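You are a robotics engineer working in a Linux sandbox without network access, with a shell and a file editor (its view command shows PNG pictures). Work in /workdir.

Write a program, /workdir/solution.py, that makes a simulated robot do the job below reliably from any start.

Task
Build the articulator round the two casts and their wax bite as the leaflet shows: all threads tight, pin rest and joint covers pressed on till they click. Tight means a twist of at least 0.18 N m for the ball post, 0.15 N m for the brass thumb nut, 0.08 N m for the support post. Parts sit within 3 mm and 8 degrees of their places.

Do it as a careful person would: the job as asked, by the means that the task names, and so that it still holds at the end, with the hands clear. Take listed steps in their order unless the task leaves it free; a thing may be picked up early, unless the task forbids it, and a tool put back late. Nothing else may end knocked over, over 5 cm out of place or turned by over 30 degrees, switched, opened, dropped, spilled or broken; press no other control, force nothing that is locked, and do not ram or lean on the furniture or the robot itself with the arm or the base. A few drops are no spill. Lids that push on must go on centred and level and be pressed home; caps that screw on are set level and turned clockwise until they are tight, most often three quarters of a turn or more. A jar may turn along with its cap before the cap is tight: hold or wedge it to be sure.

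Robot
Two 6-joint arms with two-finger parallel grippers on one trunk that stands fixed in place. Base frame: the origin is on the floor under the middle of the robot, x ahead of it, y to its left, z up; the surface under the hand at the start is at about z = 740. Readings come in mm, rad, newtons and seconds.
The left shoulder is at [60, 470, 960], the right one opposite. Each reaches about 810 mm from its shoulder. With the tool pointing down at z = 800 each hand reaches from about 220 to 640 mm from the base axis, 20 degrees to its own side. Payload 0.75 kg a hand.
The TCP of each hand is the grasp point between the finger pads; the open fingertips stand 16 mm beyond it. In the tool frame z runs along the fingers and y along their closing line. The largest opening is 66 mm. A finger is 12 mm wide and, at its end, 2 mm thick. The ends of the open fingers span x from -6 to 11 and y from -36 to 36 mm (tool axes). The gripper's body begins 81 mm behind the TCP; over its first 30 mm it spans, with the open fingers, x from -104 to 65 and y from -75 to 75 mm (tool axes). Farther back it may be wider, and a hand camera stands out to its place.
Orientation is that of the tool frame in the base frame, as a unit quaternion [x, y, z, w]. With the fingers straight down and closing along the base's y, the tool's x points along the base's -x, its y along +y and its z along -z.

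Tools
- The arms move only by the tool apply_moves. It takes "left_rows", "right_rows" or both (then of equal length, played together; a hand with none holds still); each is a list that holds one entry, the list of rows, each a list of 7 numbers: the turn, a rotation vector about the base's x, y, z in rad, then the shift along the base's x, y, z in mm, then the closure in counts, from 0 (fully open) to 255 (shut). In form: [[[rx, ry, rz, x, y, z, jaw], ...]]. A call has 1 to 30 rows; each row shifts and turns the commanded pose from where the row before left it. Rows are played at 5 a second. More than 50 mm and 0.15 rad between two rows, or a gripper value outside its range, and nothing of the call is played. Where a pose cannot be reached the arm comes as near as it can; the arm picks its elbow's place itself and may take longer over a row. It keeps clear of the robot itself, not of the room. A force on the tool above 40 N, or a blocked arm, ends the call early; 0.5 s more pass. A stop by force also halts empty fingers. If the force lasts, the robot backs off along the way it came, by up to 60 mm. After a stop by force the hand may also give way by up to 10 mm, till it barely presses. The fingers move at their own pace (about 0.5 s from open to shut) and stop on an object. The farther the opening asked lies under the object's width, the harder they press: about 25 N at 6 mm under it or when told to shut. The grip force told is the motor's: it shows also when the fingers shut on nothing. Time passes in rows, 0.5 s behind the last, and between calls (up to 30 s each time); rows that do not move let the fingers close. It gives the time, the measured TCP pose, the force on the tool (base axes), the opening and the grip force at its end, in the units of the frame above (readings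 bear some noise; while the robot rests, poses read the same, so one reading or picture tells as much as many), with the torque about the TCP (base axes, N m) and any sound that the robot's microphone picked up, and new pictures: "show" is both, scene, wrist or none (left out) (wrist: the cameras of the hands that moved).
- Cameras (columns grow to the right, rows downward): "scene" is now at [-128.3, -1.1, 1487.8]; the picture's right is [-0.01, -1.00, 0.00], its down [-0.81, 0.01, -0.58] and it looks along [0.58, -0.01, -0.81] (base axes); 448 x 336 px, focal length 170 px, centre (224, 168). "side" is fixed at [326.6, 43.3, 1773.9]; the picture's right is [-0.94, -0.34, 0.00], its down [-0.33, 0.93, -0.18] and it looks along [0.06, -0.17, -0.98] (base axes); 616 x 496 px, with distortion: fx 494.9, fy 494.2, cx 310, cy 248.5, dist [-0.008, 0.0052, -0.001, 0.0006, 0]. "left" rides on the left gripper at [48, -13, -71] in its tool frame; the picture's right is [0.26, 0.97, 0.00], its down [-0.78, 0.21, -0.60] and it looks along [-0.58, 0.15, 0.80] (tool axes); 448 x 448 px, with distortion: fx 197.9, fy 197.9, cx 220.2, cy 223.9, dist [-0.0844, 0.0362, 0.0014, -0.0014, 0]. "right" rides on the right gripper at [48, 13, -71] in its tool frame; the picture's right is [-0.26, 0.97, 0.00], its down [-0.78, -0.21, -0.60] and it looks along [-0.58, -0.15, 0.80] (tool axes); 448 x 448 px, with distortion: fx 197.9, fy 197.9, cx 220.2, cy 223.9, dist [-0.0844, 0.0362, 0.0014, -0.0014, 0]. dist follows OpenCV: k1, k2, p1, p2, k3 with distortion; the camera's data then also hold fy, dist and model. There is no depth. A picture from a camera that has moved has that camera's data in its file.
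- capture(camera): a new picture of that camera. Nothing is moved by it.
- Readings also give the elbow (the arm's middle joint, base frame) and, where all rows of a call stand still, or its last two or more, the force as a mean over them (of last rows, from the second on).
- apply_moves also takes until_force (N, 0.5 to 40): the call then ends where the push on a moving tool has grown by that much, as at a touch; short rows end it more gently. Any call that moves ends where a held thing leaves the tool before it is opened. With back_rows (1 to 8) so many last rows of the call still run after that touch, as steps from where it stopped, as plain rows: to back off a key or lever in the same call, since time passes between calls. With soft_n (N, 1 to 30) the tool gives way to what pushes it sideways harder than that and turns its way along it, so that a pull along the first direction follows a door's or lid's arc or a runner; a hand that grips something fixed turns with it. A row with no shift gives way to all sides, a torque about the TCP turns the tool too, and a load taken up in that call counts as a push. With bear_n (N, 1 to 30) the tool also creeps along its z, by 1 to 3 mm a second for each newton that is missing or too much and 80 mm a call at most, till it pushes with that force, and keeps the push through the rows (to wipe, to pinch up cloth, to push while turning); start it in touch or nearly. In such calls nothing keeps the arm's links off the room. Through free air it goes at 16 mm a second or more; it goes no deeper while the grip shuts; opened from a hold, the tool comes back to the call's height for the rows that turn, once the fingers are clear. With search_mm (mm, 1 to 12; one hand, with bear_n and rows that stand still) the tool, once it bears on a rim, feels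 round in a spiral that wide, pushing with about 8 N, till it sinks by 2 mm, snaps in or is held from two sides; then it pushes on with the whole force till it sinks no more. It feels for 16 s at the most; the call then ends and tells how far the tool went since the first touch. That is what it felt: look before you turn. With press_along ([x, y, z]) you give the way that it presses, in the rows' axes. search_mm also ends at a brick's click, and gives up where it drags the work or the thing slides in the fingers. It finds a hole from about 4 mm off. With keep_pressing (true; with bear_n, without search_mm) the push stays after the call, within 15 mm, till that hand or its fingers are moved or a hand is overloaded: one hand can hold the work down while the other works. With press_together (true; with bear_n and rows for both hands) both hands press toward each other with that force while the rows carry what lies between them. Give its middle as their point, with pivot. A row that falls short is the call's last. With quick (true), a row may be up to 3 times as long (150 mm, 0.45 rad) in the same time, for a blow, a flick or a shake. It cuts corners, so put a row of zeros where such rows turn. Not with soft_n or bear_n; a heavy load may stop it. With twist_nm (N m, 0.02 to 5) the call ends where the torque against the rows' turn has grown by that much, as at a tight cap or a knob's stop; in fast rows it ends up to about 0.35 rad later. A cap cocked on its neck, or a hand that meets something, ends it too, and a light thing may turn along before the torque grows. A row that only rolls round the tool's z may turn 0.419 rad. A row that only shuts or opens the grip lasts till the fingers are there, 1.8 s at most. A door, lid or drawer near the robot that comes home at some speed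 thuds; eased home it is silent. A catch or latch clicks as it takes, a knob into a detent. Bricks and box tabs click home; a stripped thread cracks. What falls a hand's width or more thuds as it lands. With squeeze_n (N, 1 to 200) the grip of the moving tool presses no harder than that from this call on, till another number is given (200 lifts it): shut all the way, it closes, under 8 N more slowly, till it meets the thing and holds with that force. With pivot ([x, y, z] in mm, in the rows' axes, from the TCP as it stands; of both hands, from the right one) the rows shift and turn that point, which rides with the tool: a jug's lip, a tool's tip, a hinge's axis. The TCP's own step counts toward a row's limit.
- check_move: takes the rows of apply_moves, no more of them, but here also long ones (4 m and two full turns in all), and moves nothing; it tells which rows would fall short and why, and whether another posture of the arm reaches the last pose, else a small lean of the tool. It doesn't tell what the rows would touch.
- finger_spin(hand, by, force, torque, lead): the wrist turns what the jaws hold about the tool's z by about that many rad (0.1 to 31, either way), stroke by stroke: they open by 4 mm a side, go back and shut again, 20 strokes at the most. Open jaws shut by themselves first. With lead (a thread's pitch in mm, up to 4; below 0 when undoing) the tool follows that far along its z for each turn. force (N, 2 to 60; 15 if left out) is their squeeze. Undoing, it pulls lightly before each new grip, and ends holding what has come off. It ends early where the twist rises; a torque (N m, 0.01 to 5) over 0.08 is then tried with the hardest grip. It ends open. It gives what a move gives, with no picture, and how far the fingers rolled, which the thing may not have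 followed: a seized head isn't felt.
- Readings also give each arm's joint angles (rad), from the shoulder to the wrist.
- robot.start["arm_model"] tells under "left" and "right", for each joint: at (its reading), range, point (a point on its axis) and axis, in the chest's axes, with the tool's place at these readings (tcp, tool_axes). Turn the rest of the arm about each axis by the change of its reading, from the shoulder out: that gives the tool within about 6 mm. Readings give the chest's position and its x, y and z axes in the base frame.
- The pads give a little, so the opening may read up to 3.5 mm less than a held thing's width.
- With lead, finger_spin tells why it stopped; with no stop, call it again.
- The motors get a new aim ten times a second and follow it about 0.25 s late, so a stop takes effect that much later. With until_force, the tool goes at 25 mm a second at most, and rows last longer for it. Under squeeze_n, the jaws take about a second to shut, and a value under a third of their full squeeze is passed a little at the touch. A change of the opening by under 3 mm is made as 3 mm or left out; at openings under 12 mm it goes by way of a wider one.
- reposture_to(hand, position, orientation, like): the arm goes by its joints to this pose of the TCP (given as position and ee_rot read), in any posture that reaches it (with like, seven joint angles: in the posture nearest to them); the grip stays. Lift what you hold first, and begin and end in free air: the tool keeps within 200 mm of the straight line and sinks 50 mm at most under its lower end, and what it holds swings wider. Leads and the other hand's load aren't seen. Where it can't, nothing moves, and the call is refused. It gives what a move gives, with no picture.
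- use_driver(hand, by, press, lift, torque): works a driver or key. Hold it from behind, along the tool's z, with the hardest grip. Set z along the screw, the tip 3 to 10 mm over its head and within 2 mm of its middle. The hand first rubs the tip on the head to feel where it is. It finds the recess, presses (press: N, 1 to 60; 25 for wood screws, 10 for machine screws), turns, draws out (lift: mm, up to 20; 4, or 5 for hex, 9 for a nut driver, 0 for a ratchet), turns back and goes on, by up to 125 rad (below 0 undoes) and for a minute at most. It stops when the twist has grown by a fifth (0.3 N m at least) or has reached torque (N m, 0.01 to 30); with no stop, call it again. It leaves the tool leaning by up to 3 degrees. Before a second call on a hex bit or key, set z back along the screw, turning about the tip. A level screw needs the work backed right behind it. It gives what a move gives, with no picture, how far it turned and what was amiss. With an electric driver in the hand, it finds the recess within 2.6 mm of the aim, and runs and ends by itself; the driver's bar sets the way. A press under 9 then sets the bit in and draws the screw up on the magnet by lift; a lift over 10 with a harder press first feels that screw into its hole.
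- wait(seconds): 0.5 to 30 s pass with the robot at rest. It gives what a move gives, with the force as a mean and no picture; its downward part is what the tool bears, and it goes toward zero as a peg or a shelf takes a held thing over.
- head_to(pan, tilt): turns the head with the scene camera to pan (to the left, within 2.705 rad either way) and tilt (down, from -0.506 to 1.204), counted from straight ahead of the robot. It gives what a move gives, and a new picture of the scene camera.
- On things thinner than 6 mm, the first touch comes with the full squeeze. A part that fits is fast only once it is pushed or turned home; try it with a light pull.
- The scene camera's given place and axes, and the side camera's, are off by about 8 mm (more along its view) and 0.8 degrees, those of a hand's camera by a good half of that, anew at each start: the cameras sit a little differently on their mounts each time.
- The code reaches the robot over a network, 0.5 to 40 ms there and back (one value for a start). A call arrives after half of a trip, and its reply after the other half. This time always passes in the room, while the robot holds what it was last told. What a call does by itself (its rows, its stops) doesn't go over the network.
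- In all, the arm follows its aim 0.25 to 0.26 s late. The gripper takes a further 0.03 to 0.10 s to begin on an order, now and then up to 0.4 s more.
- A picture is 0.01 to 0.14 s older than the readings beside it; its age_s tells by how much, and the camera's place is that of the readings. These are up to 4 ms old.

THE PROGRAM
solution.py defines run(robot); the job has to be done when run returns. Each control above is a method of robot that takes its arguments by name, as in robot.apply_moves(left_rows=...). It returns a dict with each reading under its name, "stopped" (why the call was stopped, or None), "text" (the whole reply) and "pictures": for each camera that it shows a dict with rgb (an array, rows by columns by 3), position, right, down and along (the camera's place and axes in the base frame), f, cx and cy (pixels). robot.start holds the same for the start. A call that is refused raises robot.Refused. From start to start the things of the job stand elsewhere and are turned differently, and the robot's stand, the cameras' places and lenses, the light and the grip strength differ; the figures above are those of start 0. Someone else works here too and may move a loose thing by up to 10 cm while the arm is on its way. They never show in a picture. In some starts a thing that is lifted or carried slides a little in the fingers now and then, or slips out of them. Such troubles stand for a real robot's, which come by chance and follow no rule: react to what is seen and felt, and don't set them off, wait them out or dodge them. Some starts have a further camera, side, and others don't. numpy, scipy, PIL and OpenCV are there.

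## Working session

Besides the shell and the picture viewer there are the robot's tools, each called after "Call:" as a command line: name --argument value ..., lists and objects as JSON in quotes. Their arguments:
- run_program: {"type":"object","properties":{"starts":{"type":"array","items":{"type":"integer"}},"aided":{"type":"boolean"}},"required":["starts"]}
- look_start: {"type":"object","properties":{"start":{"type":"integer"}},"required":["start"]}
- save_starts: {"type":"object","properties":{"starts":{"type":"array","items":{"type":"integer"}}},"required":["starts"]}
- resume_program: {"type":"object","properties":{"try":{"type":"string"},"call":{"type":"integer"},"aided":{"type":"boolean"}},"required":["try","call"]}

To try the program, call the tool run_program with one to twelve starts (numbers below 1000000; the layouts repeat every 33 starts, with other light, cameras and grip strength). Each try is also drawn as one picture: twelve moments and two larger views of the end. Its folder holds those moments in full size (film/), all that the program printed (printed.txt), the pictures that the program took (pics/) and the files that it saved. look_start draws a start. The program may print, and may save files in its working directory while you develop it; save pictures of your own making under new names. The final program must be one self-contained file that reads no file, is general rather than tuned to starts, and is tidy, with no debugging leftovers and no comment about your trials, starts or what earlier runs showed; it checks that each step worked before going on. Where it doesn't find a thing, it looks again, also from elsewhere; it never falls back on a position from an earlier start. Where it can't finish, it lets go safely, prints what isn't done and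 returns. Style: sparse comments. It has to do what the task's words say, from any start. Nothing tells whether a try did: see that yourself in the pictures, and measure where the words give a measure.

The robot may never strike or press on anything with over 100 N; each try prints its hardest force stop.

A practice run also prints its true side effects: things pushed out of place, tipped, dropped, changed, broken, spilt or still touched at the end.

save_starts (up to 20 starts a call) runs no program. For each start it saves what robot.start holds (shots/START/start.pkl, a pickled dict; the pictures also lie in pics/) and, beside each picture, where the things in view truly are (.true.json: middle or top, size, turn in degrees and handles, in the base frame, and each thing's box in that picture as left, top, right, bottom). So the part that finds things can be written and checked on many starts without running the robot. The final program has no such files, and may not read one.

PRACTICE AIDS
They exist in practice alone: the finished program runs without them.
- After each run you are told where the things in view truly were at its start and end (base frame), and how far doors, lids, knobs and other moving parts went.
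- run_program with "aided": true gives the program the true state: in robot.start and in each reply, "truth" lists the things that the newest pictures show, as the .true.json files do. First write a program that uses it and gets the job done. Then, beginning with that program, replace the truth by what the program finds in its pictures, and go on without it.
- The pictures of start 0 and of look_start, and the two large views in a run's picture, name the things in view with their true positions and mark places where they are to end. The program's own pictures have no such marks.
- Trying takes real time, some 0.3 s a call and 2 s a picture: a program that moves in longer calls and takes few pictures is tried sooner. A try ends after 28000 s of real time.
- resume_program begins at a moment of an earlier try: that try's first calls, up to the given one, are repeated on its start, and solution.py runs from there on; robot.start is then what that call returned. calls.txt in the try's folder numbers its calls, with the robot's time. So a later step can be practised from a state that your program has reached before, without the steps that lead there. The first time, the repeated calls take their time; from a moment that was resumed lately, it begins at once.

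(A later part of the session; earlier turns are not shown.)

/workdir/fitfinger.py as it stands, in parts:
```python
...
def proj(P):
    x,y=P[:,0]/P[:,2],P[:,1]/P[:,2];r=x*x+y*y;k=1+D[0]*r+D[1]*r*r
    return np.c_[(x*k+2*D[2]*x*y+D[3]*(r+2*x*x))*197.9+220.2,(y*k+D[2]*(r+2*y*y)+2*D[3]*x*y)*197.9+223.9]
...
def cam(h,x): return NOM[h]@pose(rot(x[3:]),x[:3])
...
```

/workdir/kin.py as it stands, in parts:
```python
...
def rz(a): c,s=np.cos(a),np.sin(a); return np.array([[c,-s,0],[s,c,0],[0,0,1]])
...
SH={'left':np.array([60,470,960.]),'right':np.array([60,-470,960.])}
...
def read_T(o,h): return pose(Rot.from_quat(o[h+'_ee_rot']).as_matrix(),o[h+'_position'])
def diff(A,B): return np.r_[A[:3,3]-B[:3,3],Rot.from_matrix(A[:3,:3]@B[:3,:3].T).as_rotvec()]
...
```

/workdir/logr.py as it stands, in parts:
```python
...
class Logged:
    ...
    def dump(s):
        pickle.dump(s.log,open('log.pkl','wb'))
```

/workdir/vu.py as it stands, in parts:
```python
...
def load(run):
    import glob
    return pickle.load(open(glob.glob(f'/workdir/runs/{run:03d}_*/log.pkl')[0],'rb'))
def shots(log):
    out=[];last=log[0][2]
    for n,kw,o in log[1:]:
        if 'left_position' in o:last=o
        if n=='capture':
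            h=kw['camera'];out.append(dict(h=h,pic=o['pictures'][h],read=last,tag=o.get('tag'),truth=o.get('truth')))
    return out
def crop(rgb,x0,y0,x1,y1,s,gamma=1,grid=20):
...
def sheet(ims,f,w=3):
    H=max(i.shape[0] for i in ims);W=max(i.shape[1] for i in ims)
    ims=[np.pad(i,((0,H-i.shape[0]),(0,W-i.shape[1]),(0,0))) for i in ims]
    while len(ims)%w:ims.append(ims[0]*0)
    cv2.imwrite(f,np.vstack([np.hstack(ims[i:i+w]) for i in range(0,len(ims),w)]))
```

```bash
cd /workdir; cat > fitfinger2.py <<'E'
from fitfinger import *
from scipy.ndimage import map_coordinates
# shape params
P0=np.array([7.3,-1.4, -1.0,-0.3,-26.3,7.0, 7.2,2.0,17.2,24.6, 14.,-50.,11.5])
def edges(P,w,C):
    out=[]
    for sg in (-1,1):
        L=[((P[0]-1.5,0,16),(P[1]+1.5,0,16),3,(0,0,1)),((P[2],P[3],16),(P[4],P[5],-50),24,(-1,0,0)),((P[6],P[7],16),(P[8],P[9],-35),20,(1,0,1))]
        c=np.array([P[10],0,P[11]]);v=C[:3,3]*[1,0,1]-c;d=np.linalg.norm(v);a=np.arctan2(v[2],v[0])+np.arccos(P[12]/d);n=np.array([np.cos(a),0,np.sin(a)]);s=c+n*P[12]
        L.append((s+[0,20,0],s+[0,30,0],6,n))
        for k,(a,b,n,o) in enumerate(L):
            a=np.array(a,float);b=np.array(b,float);t=np.linspace(*((0,1) if k in(0,3) else (.04,.95 if k==1 else .75)),n)[:,None]
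            m=np.array([1,sg,1]);out.append(np.c_[(a+(b-a)*t+[0,w/2,0])*m,np.tile((b-a)*m/np.linalg.norm(b-a),(n,1)),np.tile(np.array(o)*m,(n,1)),np.full(n,k)])
    return np.vstack(out)
def toc(C,P): return (P-C[:3,3])@C[:3,:3]
def frame(E,C):
    u=proj(toc(C,E[:,:3]));t=proj(toc(C,E[:,:3]+E[:,3:6]*.01))-u;t/=np.linalg.norm(t,axis=1)[:,None];n=np.c_[-t[:,1],t[:,0]]
    o=proj(toc(C,E[:,:3]+E[:,6:9]*.01))-u;n*=np.sign((o*n).sum(1))[:,None];return u,t,n
def measure(g,E,C,R):
    u,t,n=frame(E,C);s=np.arange(-R-3,R+3.01,.5)
    pr=0
    for k in (-1,0,1):
        p=u[:,None]+n[:,None]*s[None,:,None]+t[:,None]*k
        pr=pr+map_coordinates(g,[p[...,1],p[...,0]],order=1,mode='nearest')/3
    d=(pr[:,4:]-pr[:,:-4]);ss=s[2:-2];sc=d*(pr[:,:-4]<.55);sc[:,np.abs(ss)>R]=0
    j=sc.argmax(1);i=np.arange(len(u));ok=(sc[i,j]>.12)&(u>4).all(1)&(u<443).all(1)
    gr=np.diff(pr,axis=1).clip(0);gs=(s[1:]+s[:-1])/2;pos=ss[j]
    for _ in range(3):
        wt=gr*np.exp(-.5*((gs[None]-pos[:,None])/1.5)**2);pos=(wt*gs).sum(1)/(wt.sum(1)+1e-9)
    return u+n*pos[:,None],n,ok
views=[]
for s in range(33):
    d=pickle.load(open(f'shots/{s}/start.pkl','rb'))
    for h in SH: views.append((h,(s,h),66.,d['pictures'][h]['rgb']))
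for sh in shots(load(5))[:4]+shots(load(5))[6:9]: views.append(('right',(1,'right'),sh['read']['right_gripper_width'],sh['pic']['rgb']))
keys=sorted({v[1] for v in views});X=np.zeros((len(keys),6));G=[]
for v in views:
    g=v[3].astype(np.float32).mean(2);g/=np.percentile(g,65);G.append(g)
P=P0.copy()
for v,g in list(zip(views,G))[:66]:
    gb=cv2.GaussianBlur(np.minimum(g,.6),(0,0),2);best=(-1,0)
    rng=np.random.default_rng(0);x=np.zeros(6)
    for sc in (1,.4,.15):
        for c in x[:3]+rng.normal(size=(250,3))*[3,3,8]*sc:
            C=cam(v[0],np.r_[c,0,0,0]);E=edges(P,v[2],C);u,t,n=frame(E,C)
            f=lambda p:map_coordinates(gb,p.T[::-1],order=1,mode='nearest')
            r=((f(u+3*n)-f(u-3*n))*(u>0).all(1)*(u<447).all(1)).sum()
            if r>best[0]:best=(r,c)
        x[:3]=best[1]
    X[keys.index(v[1])]=x
for R in (6,4,3,2,2):
    M=[measure(g,edges(P,v[2],cam(v[0],X[keys.index(v[1])])),cam(v[0],X[keys.index(v[1])]),R) for v,g in zip(views,G)]
    def res1(P,x,v,m):
        C=cam(v[0],x);u=proj(toc(C,edges(P,v[2],C)[:,:3]));return (((u-m[0])*m[1]).sum(1)*m[2])/.25
    for it in range(3):
        n=len(P)+X.size;H=np.zeros((n,n));b=np.zeros(n);rs=[]
        for v,m in zip(views,M):
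            k=keys.index(v[1]);x=X[k];r=res1(P,x,v,m);J=np.array([(res1(P+e[:len(P)],x+e[len(P):],v,m)-r)/1e-4 for e in np.eye(len(P)+6)*1e-4]).T
            w=1/(1+(r/2)**2);idx=np.r_[:len(P),len(P)+6*k:len(P)+6*k+6];H[np.ix_(idx,idx)]+=J.T@(J*w[:,None]);b[idx]+=J.T@(w*r);rs.append(r[m[2]]*.25)
        pr=np.r_[np.full(len(P),1.5),np.tile([2.5,2.5,6,.006,.006,.006],len(keys))]
        H+=np.diag(1/pr**2);b+=np.r_[P-P0,X.ravel()]/pr**2
        d=-np.linalg.solve(H,b);P+=d[:len(P)];X+=d[len(P):].reshape(-1,6)
    r=np.concatenate(rs);print(R,len(r),np.median(abs(r)),(abs(r)>1).mean(),P)
Xd=X*[1,1,1,57.3,57.3,57.3]
for h in SH:
    i=[k for k,v in enumerate(keys) if v[1]==h];print(h,Xd[i].mean(0),Xd[i].std(0),abs(Xd[i]).max(0))
print([ (k,x) for k,x in zip(keys,Xd) if k[0]<3])
k=len(P);print(np.sqrt(np.diag(np.linalg.inv(H[k:k+6,k:k+6])))*[1,1,1,57.3,57.3,57.3])
pickle.dump((P,keys,X),open('finger.pkl','wb'))
ims=[]
for i in (1,5,8,68):
    v=views[i];C=cam(v[0],X[keys.index(v[1])]);u=proj(toc(C,edges(P,v[2],C)[:,:3]));a=crop(v[3],0,150,448,448,2,.6,0)
    for p,ok in zip(u,M[i][2]):cv2.circle(a,(int((p[0]+.5)*2),int((p[1]-149.5)*2)),2,(0,255,0) if ok else (0,0,255),-1)
    ims.append(a)
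sheet(ims,'v/a.png',2)
E
time python3 fitfinger2.py
```

```text
6 6631 0.06315731054640805 0.027899261046599306 [  8.77  -0.16  -1.11  -0.07 -25.06   6.57   8.41   2.45  18.84  24.1   14.22 -50.16  12.81]
4 6613 0.06277564778551895 0.022380160290337216 [  7.48  -1.66  -0.96  -0.09 -24.91   6.56   8.56   2.4   18.96  24.11  14.3  -50.18  12.88]
3 6602 0.06308219021644354 0.018782187215995155 [  7.3   -1.34  -1.    -0.06 -24.89   6.55   8.55   2.42  18.97  24.07  14.28 -50.19  12.89]
2 6581 0.06205322899367047 0.014283543534417261 [  7.3   -1.4   -0.99  -0.06 -24.87   6.54   8.56   2.4   18.98  24.04  14.29 -50.22  12.9 ]
2 6580 0.06188140660986149 0.014437689969604863 [  7.3   -1.4   -0.99  -0.06 -24.87   6.54   8.56   2.4   18.97  24.05  14.29 -50.2   12.89]
left [0.12 0.26 0.72 0.02 0.17 0.03] [2.73 2.98 5.38 0.28 0.29 0.28] [ 6.4   6.17 14.5   0.65  0.74  0.55]
right [ 0.48 -0.03  0.72 -0.07  0.03  0.01] [2.1  2.85 5.85 0.28 0.32 0.34] [ 4.26  6.31 12.73  0.73  1.04  1.17]
[((0, 'left'), array([-0.05,  5.03, -7.68, -0.05,  0.04,  0.51])), ((0, 'right'), array([ 0.01, -1.97,  4.28,  0.23, -0.32,  0.03])), ((1, 'left'), array([0.28, 1.37, 2.87, 0.15, 0.42, 0.11])), ((1, 'right'), array([-2.22,  1.72, -3.02, -0.28,  0.24, -0.13])), ((2, 'left'), array([-0.4 ,  1.48, -4.29, -0.13,  0.63,  0.05])), ((2, 'right'), array([ -1.65,   4.08, -12.03,   0.11,   0.03,  -0.43]))]
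[0.13 0.08 0.07 0.05 0.07 0.02]
real	0m30.625s
user	0m30.206s
sys	0m0.324s
```

View /workdir/v/a.png

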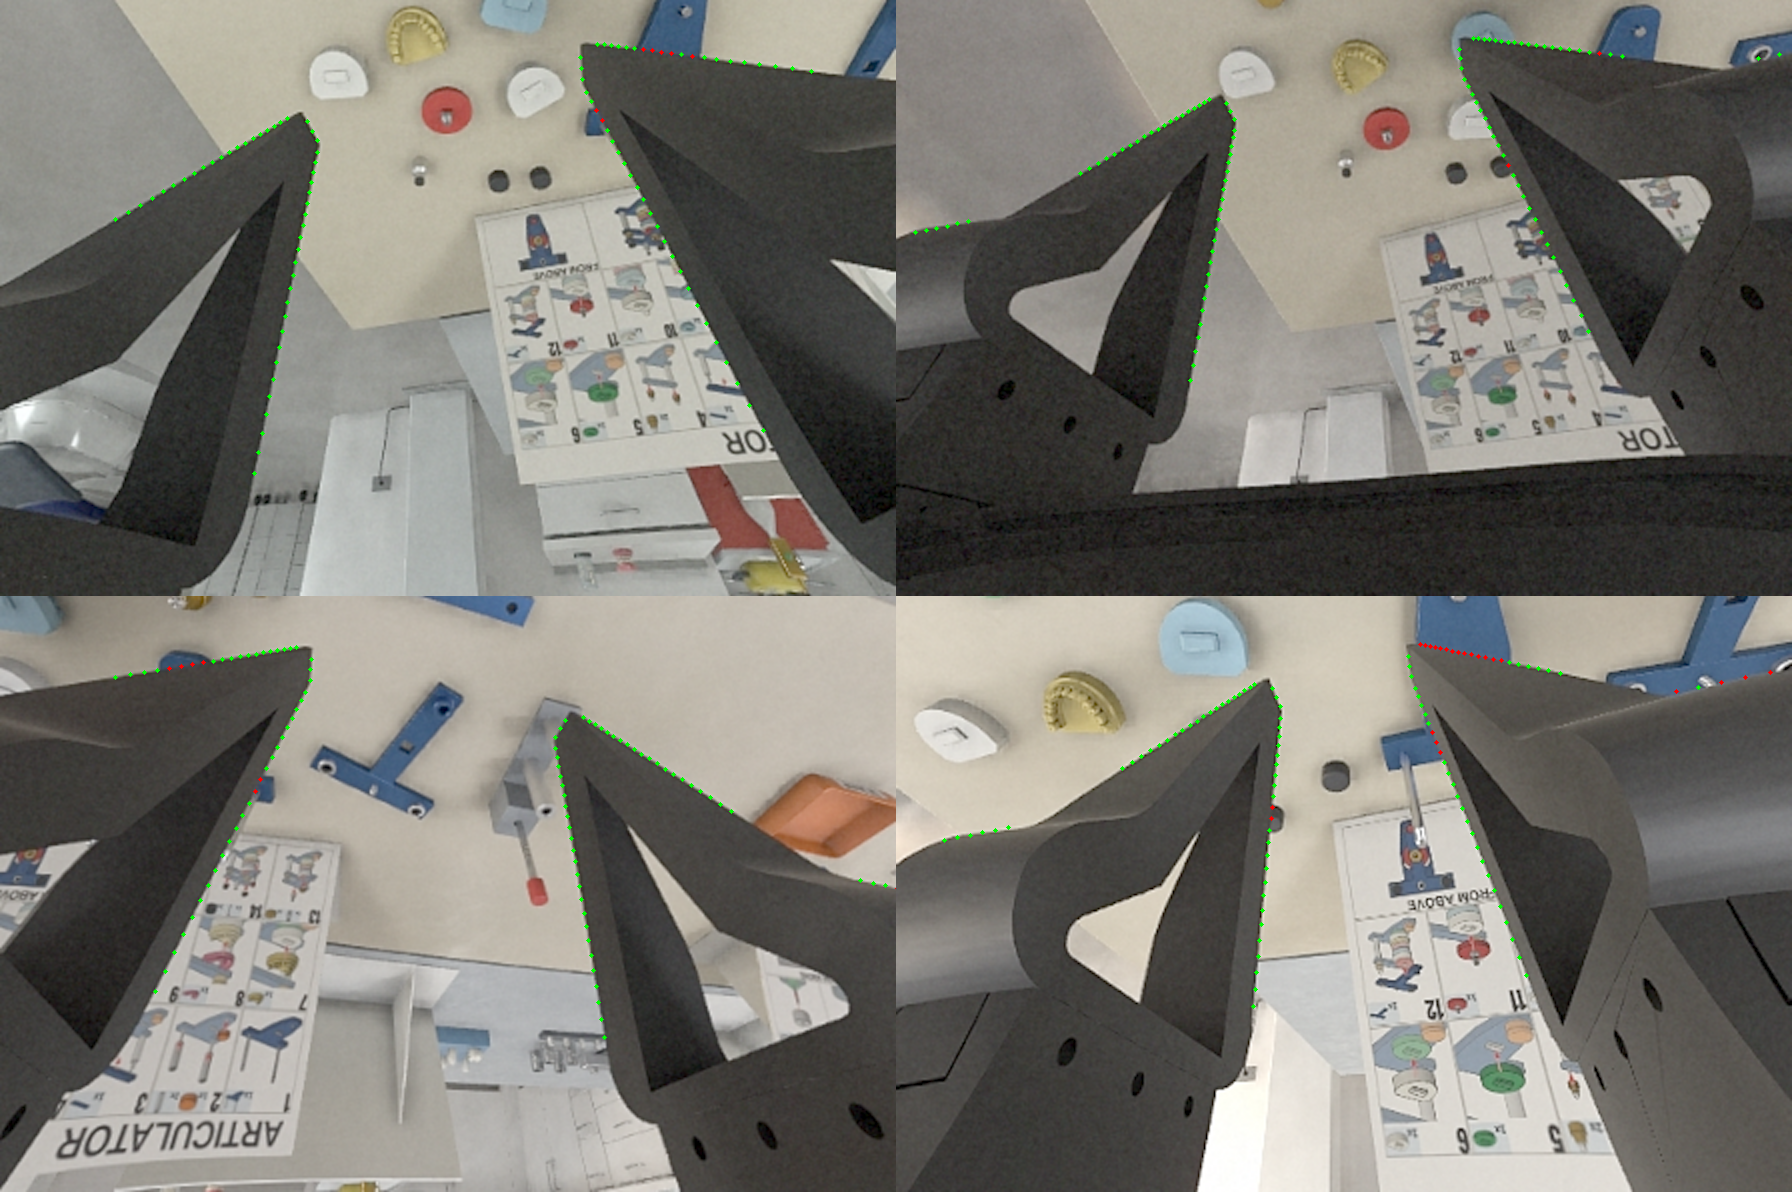

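```bash
cd /workdir; cat > rect.py <<'E'
from fitfinger import *
P,keys,X=pickle.load(open('finger.pkl','rb'))
def camw(sh,start=1): return read_T(sh['read'],sh['h'])@cam(sh['h'],X[keys.index((start,sh['h']))])
def rect(rgb,C,c,yaw,z,hw,hh,s=4,g=.7):
    xs=np.arange(-hw,hw,1/s);ys=np.arange(hh,-hh,-1/s);x,y=np.meshgrid(xs,ys);Pw=np.c_[x.ravel(),y.ravel(),0*x.ravel()]@rz(np.radians(yaw)).T+[c[0],c[1],z]
    u=proj((Pw-C[:3,3])@C[:3,:3]).astype(np.float32).reshape(*x.shape,2)
    a=cv2.remap(rgb[...,::-1].copy(),u[...,0],u[...,1],cv2.INTER_CUBIC);a=(255*(a/255.)**g).astype(np.uint8)
    for X_ in range(-(hw//10)*10,hw,10):
        for Y_ in range(-(hh//10)*10,hh,10):cv2.circle(a,(int((X_+hw)*s),int((hh-Y_)*s)),2 if X_==0 or Y_==0 else 1,(0,255,255),-1)
    return a
E
python3 - <<'E'
from rect import *
S=shots(load(5))
sheet([rect(S[i]['pic']['rgb'],camw(S[i]),c,y,752,100,110) for i,c,y in [(30,(528,-129),-88),(33,(528,-129),-88),(42,(516,58),-92),(38,(354,77),-62)]],'v/a.png',2)
E
```

```text
(no output)
```

View /workdir/v/a.png

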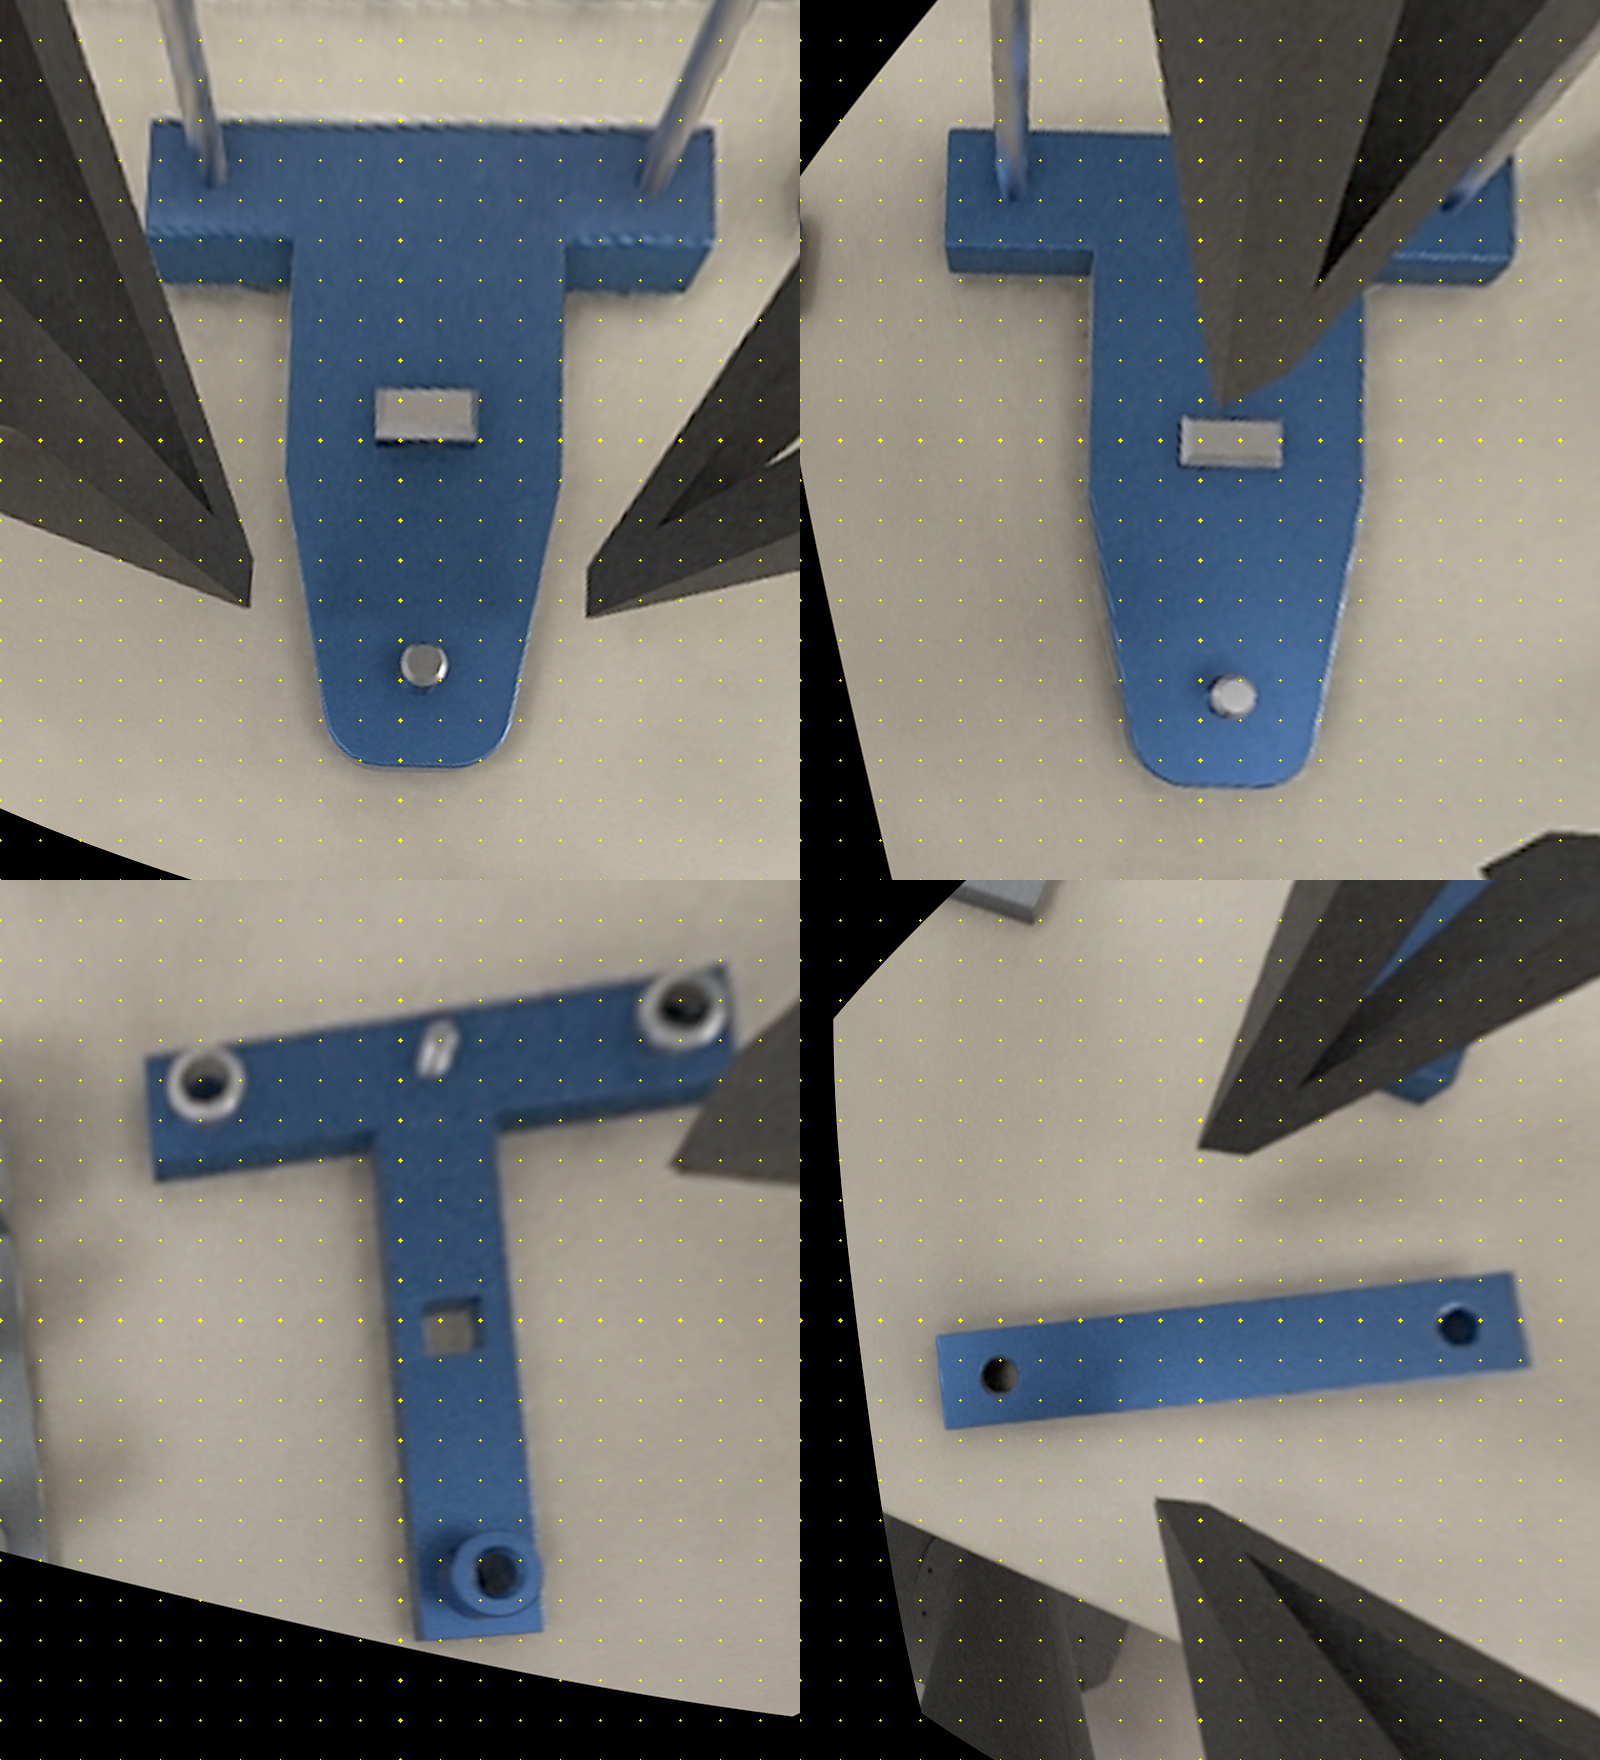

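```bash
cd /workdir; python3 - <<'E'
from rect import *
S=shots(load(5))
def z(i,cx,cy,r=50):
    a=S[i]['pic']['rgb'][::-1,::-1];x0=int(np.clip(cx-r,0,448-2*r));y0=int(np.clip(cy-r,0,448-2*r))
    return crop(a,x0,y0,x0+2*r,y0+2*r,440/(2*r),.8,0)
sheet([z(25,215,245,44),z(26,215,260,40),z(21,230,270,40),z(6,410,280,44),z(18,230,215,40),z(19,230,195,40),z(35,143,380,44),z(18,225,297,40),z(12,218,245,50),z(13,258,268,50),z(6,230,280,55),z(15,218,260,55),z(10,335,375,80),z(10,186,205,50),z(9,178,190,50),z(16,225,260,60)],'v/a.png',4)
E
```

```text
(no output)
```

View /workdir/v/a.png

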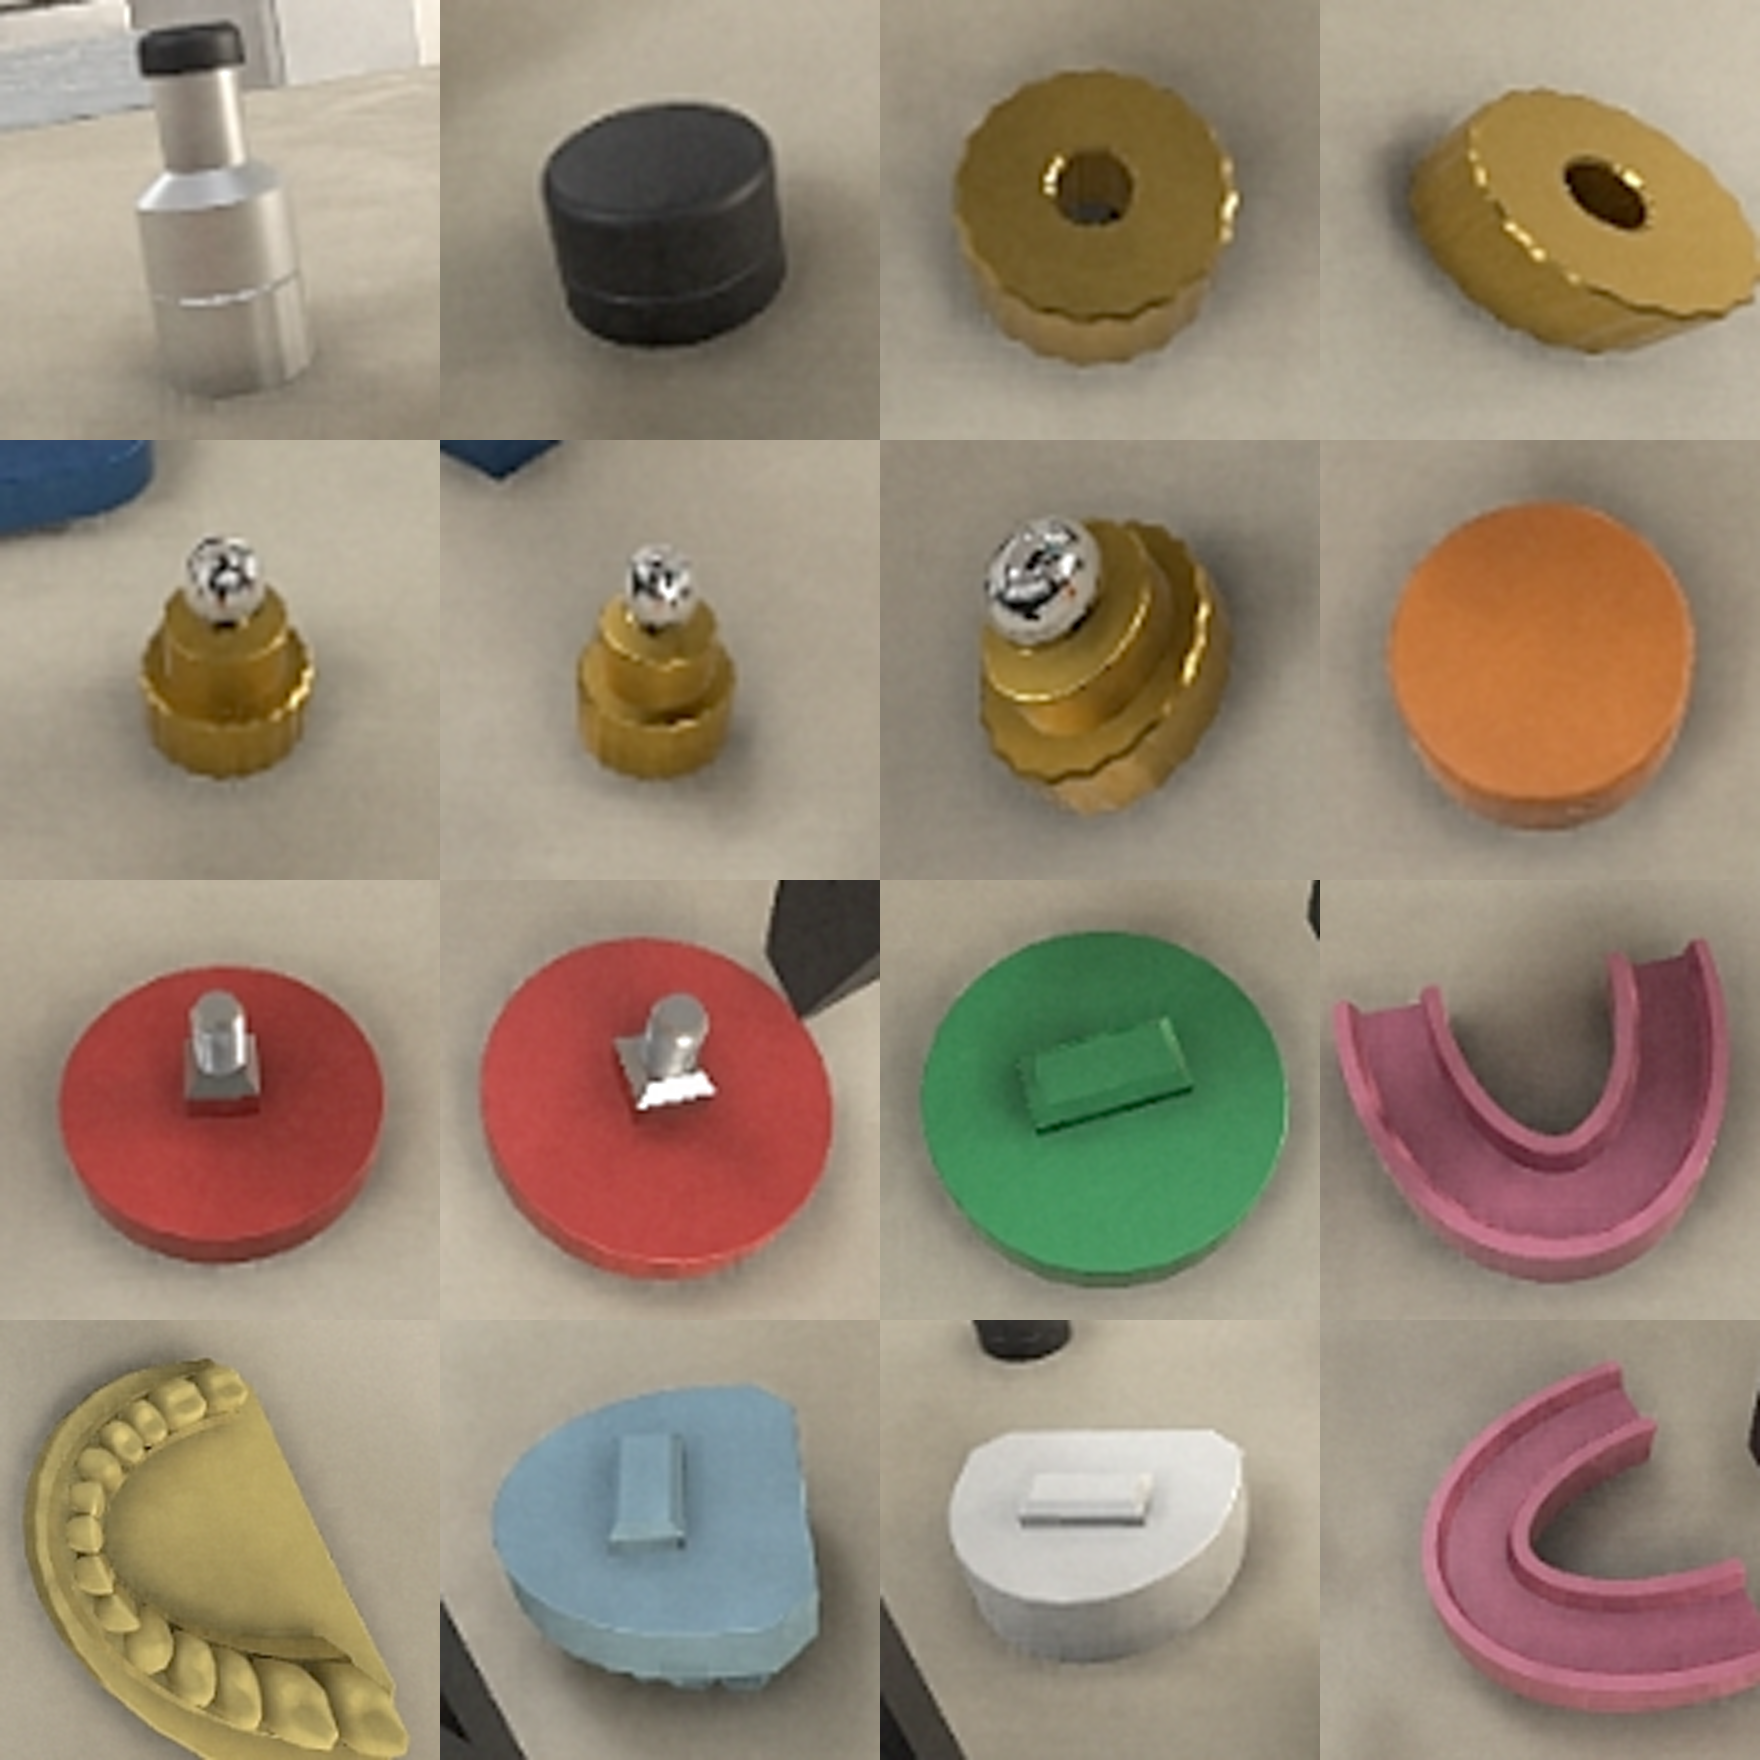

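```bash
cd /workdir; python3 - <<'E'
from rect import *
S=shots(load(5))
L=[(9,(458,-300),-107,764),(10,(458,-300),-107,764),(9,(552,-337),-104,757),(26,(552,-337),-104,757),(10,(488,-426),-106,750),(10,(488,-426),-106,762),(15,(332,-277),-91,751),(16,(332,-277),-91,751),(6,(371,-423),-87,750)]
sheet([rect(S[i]['pic']['rgb'],camw(S[i]),c,y,z,45,45,6.5) for i,c,y,z in L],'v/a.png',3)
E
```

```text
(no output)
```

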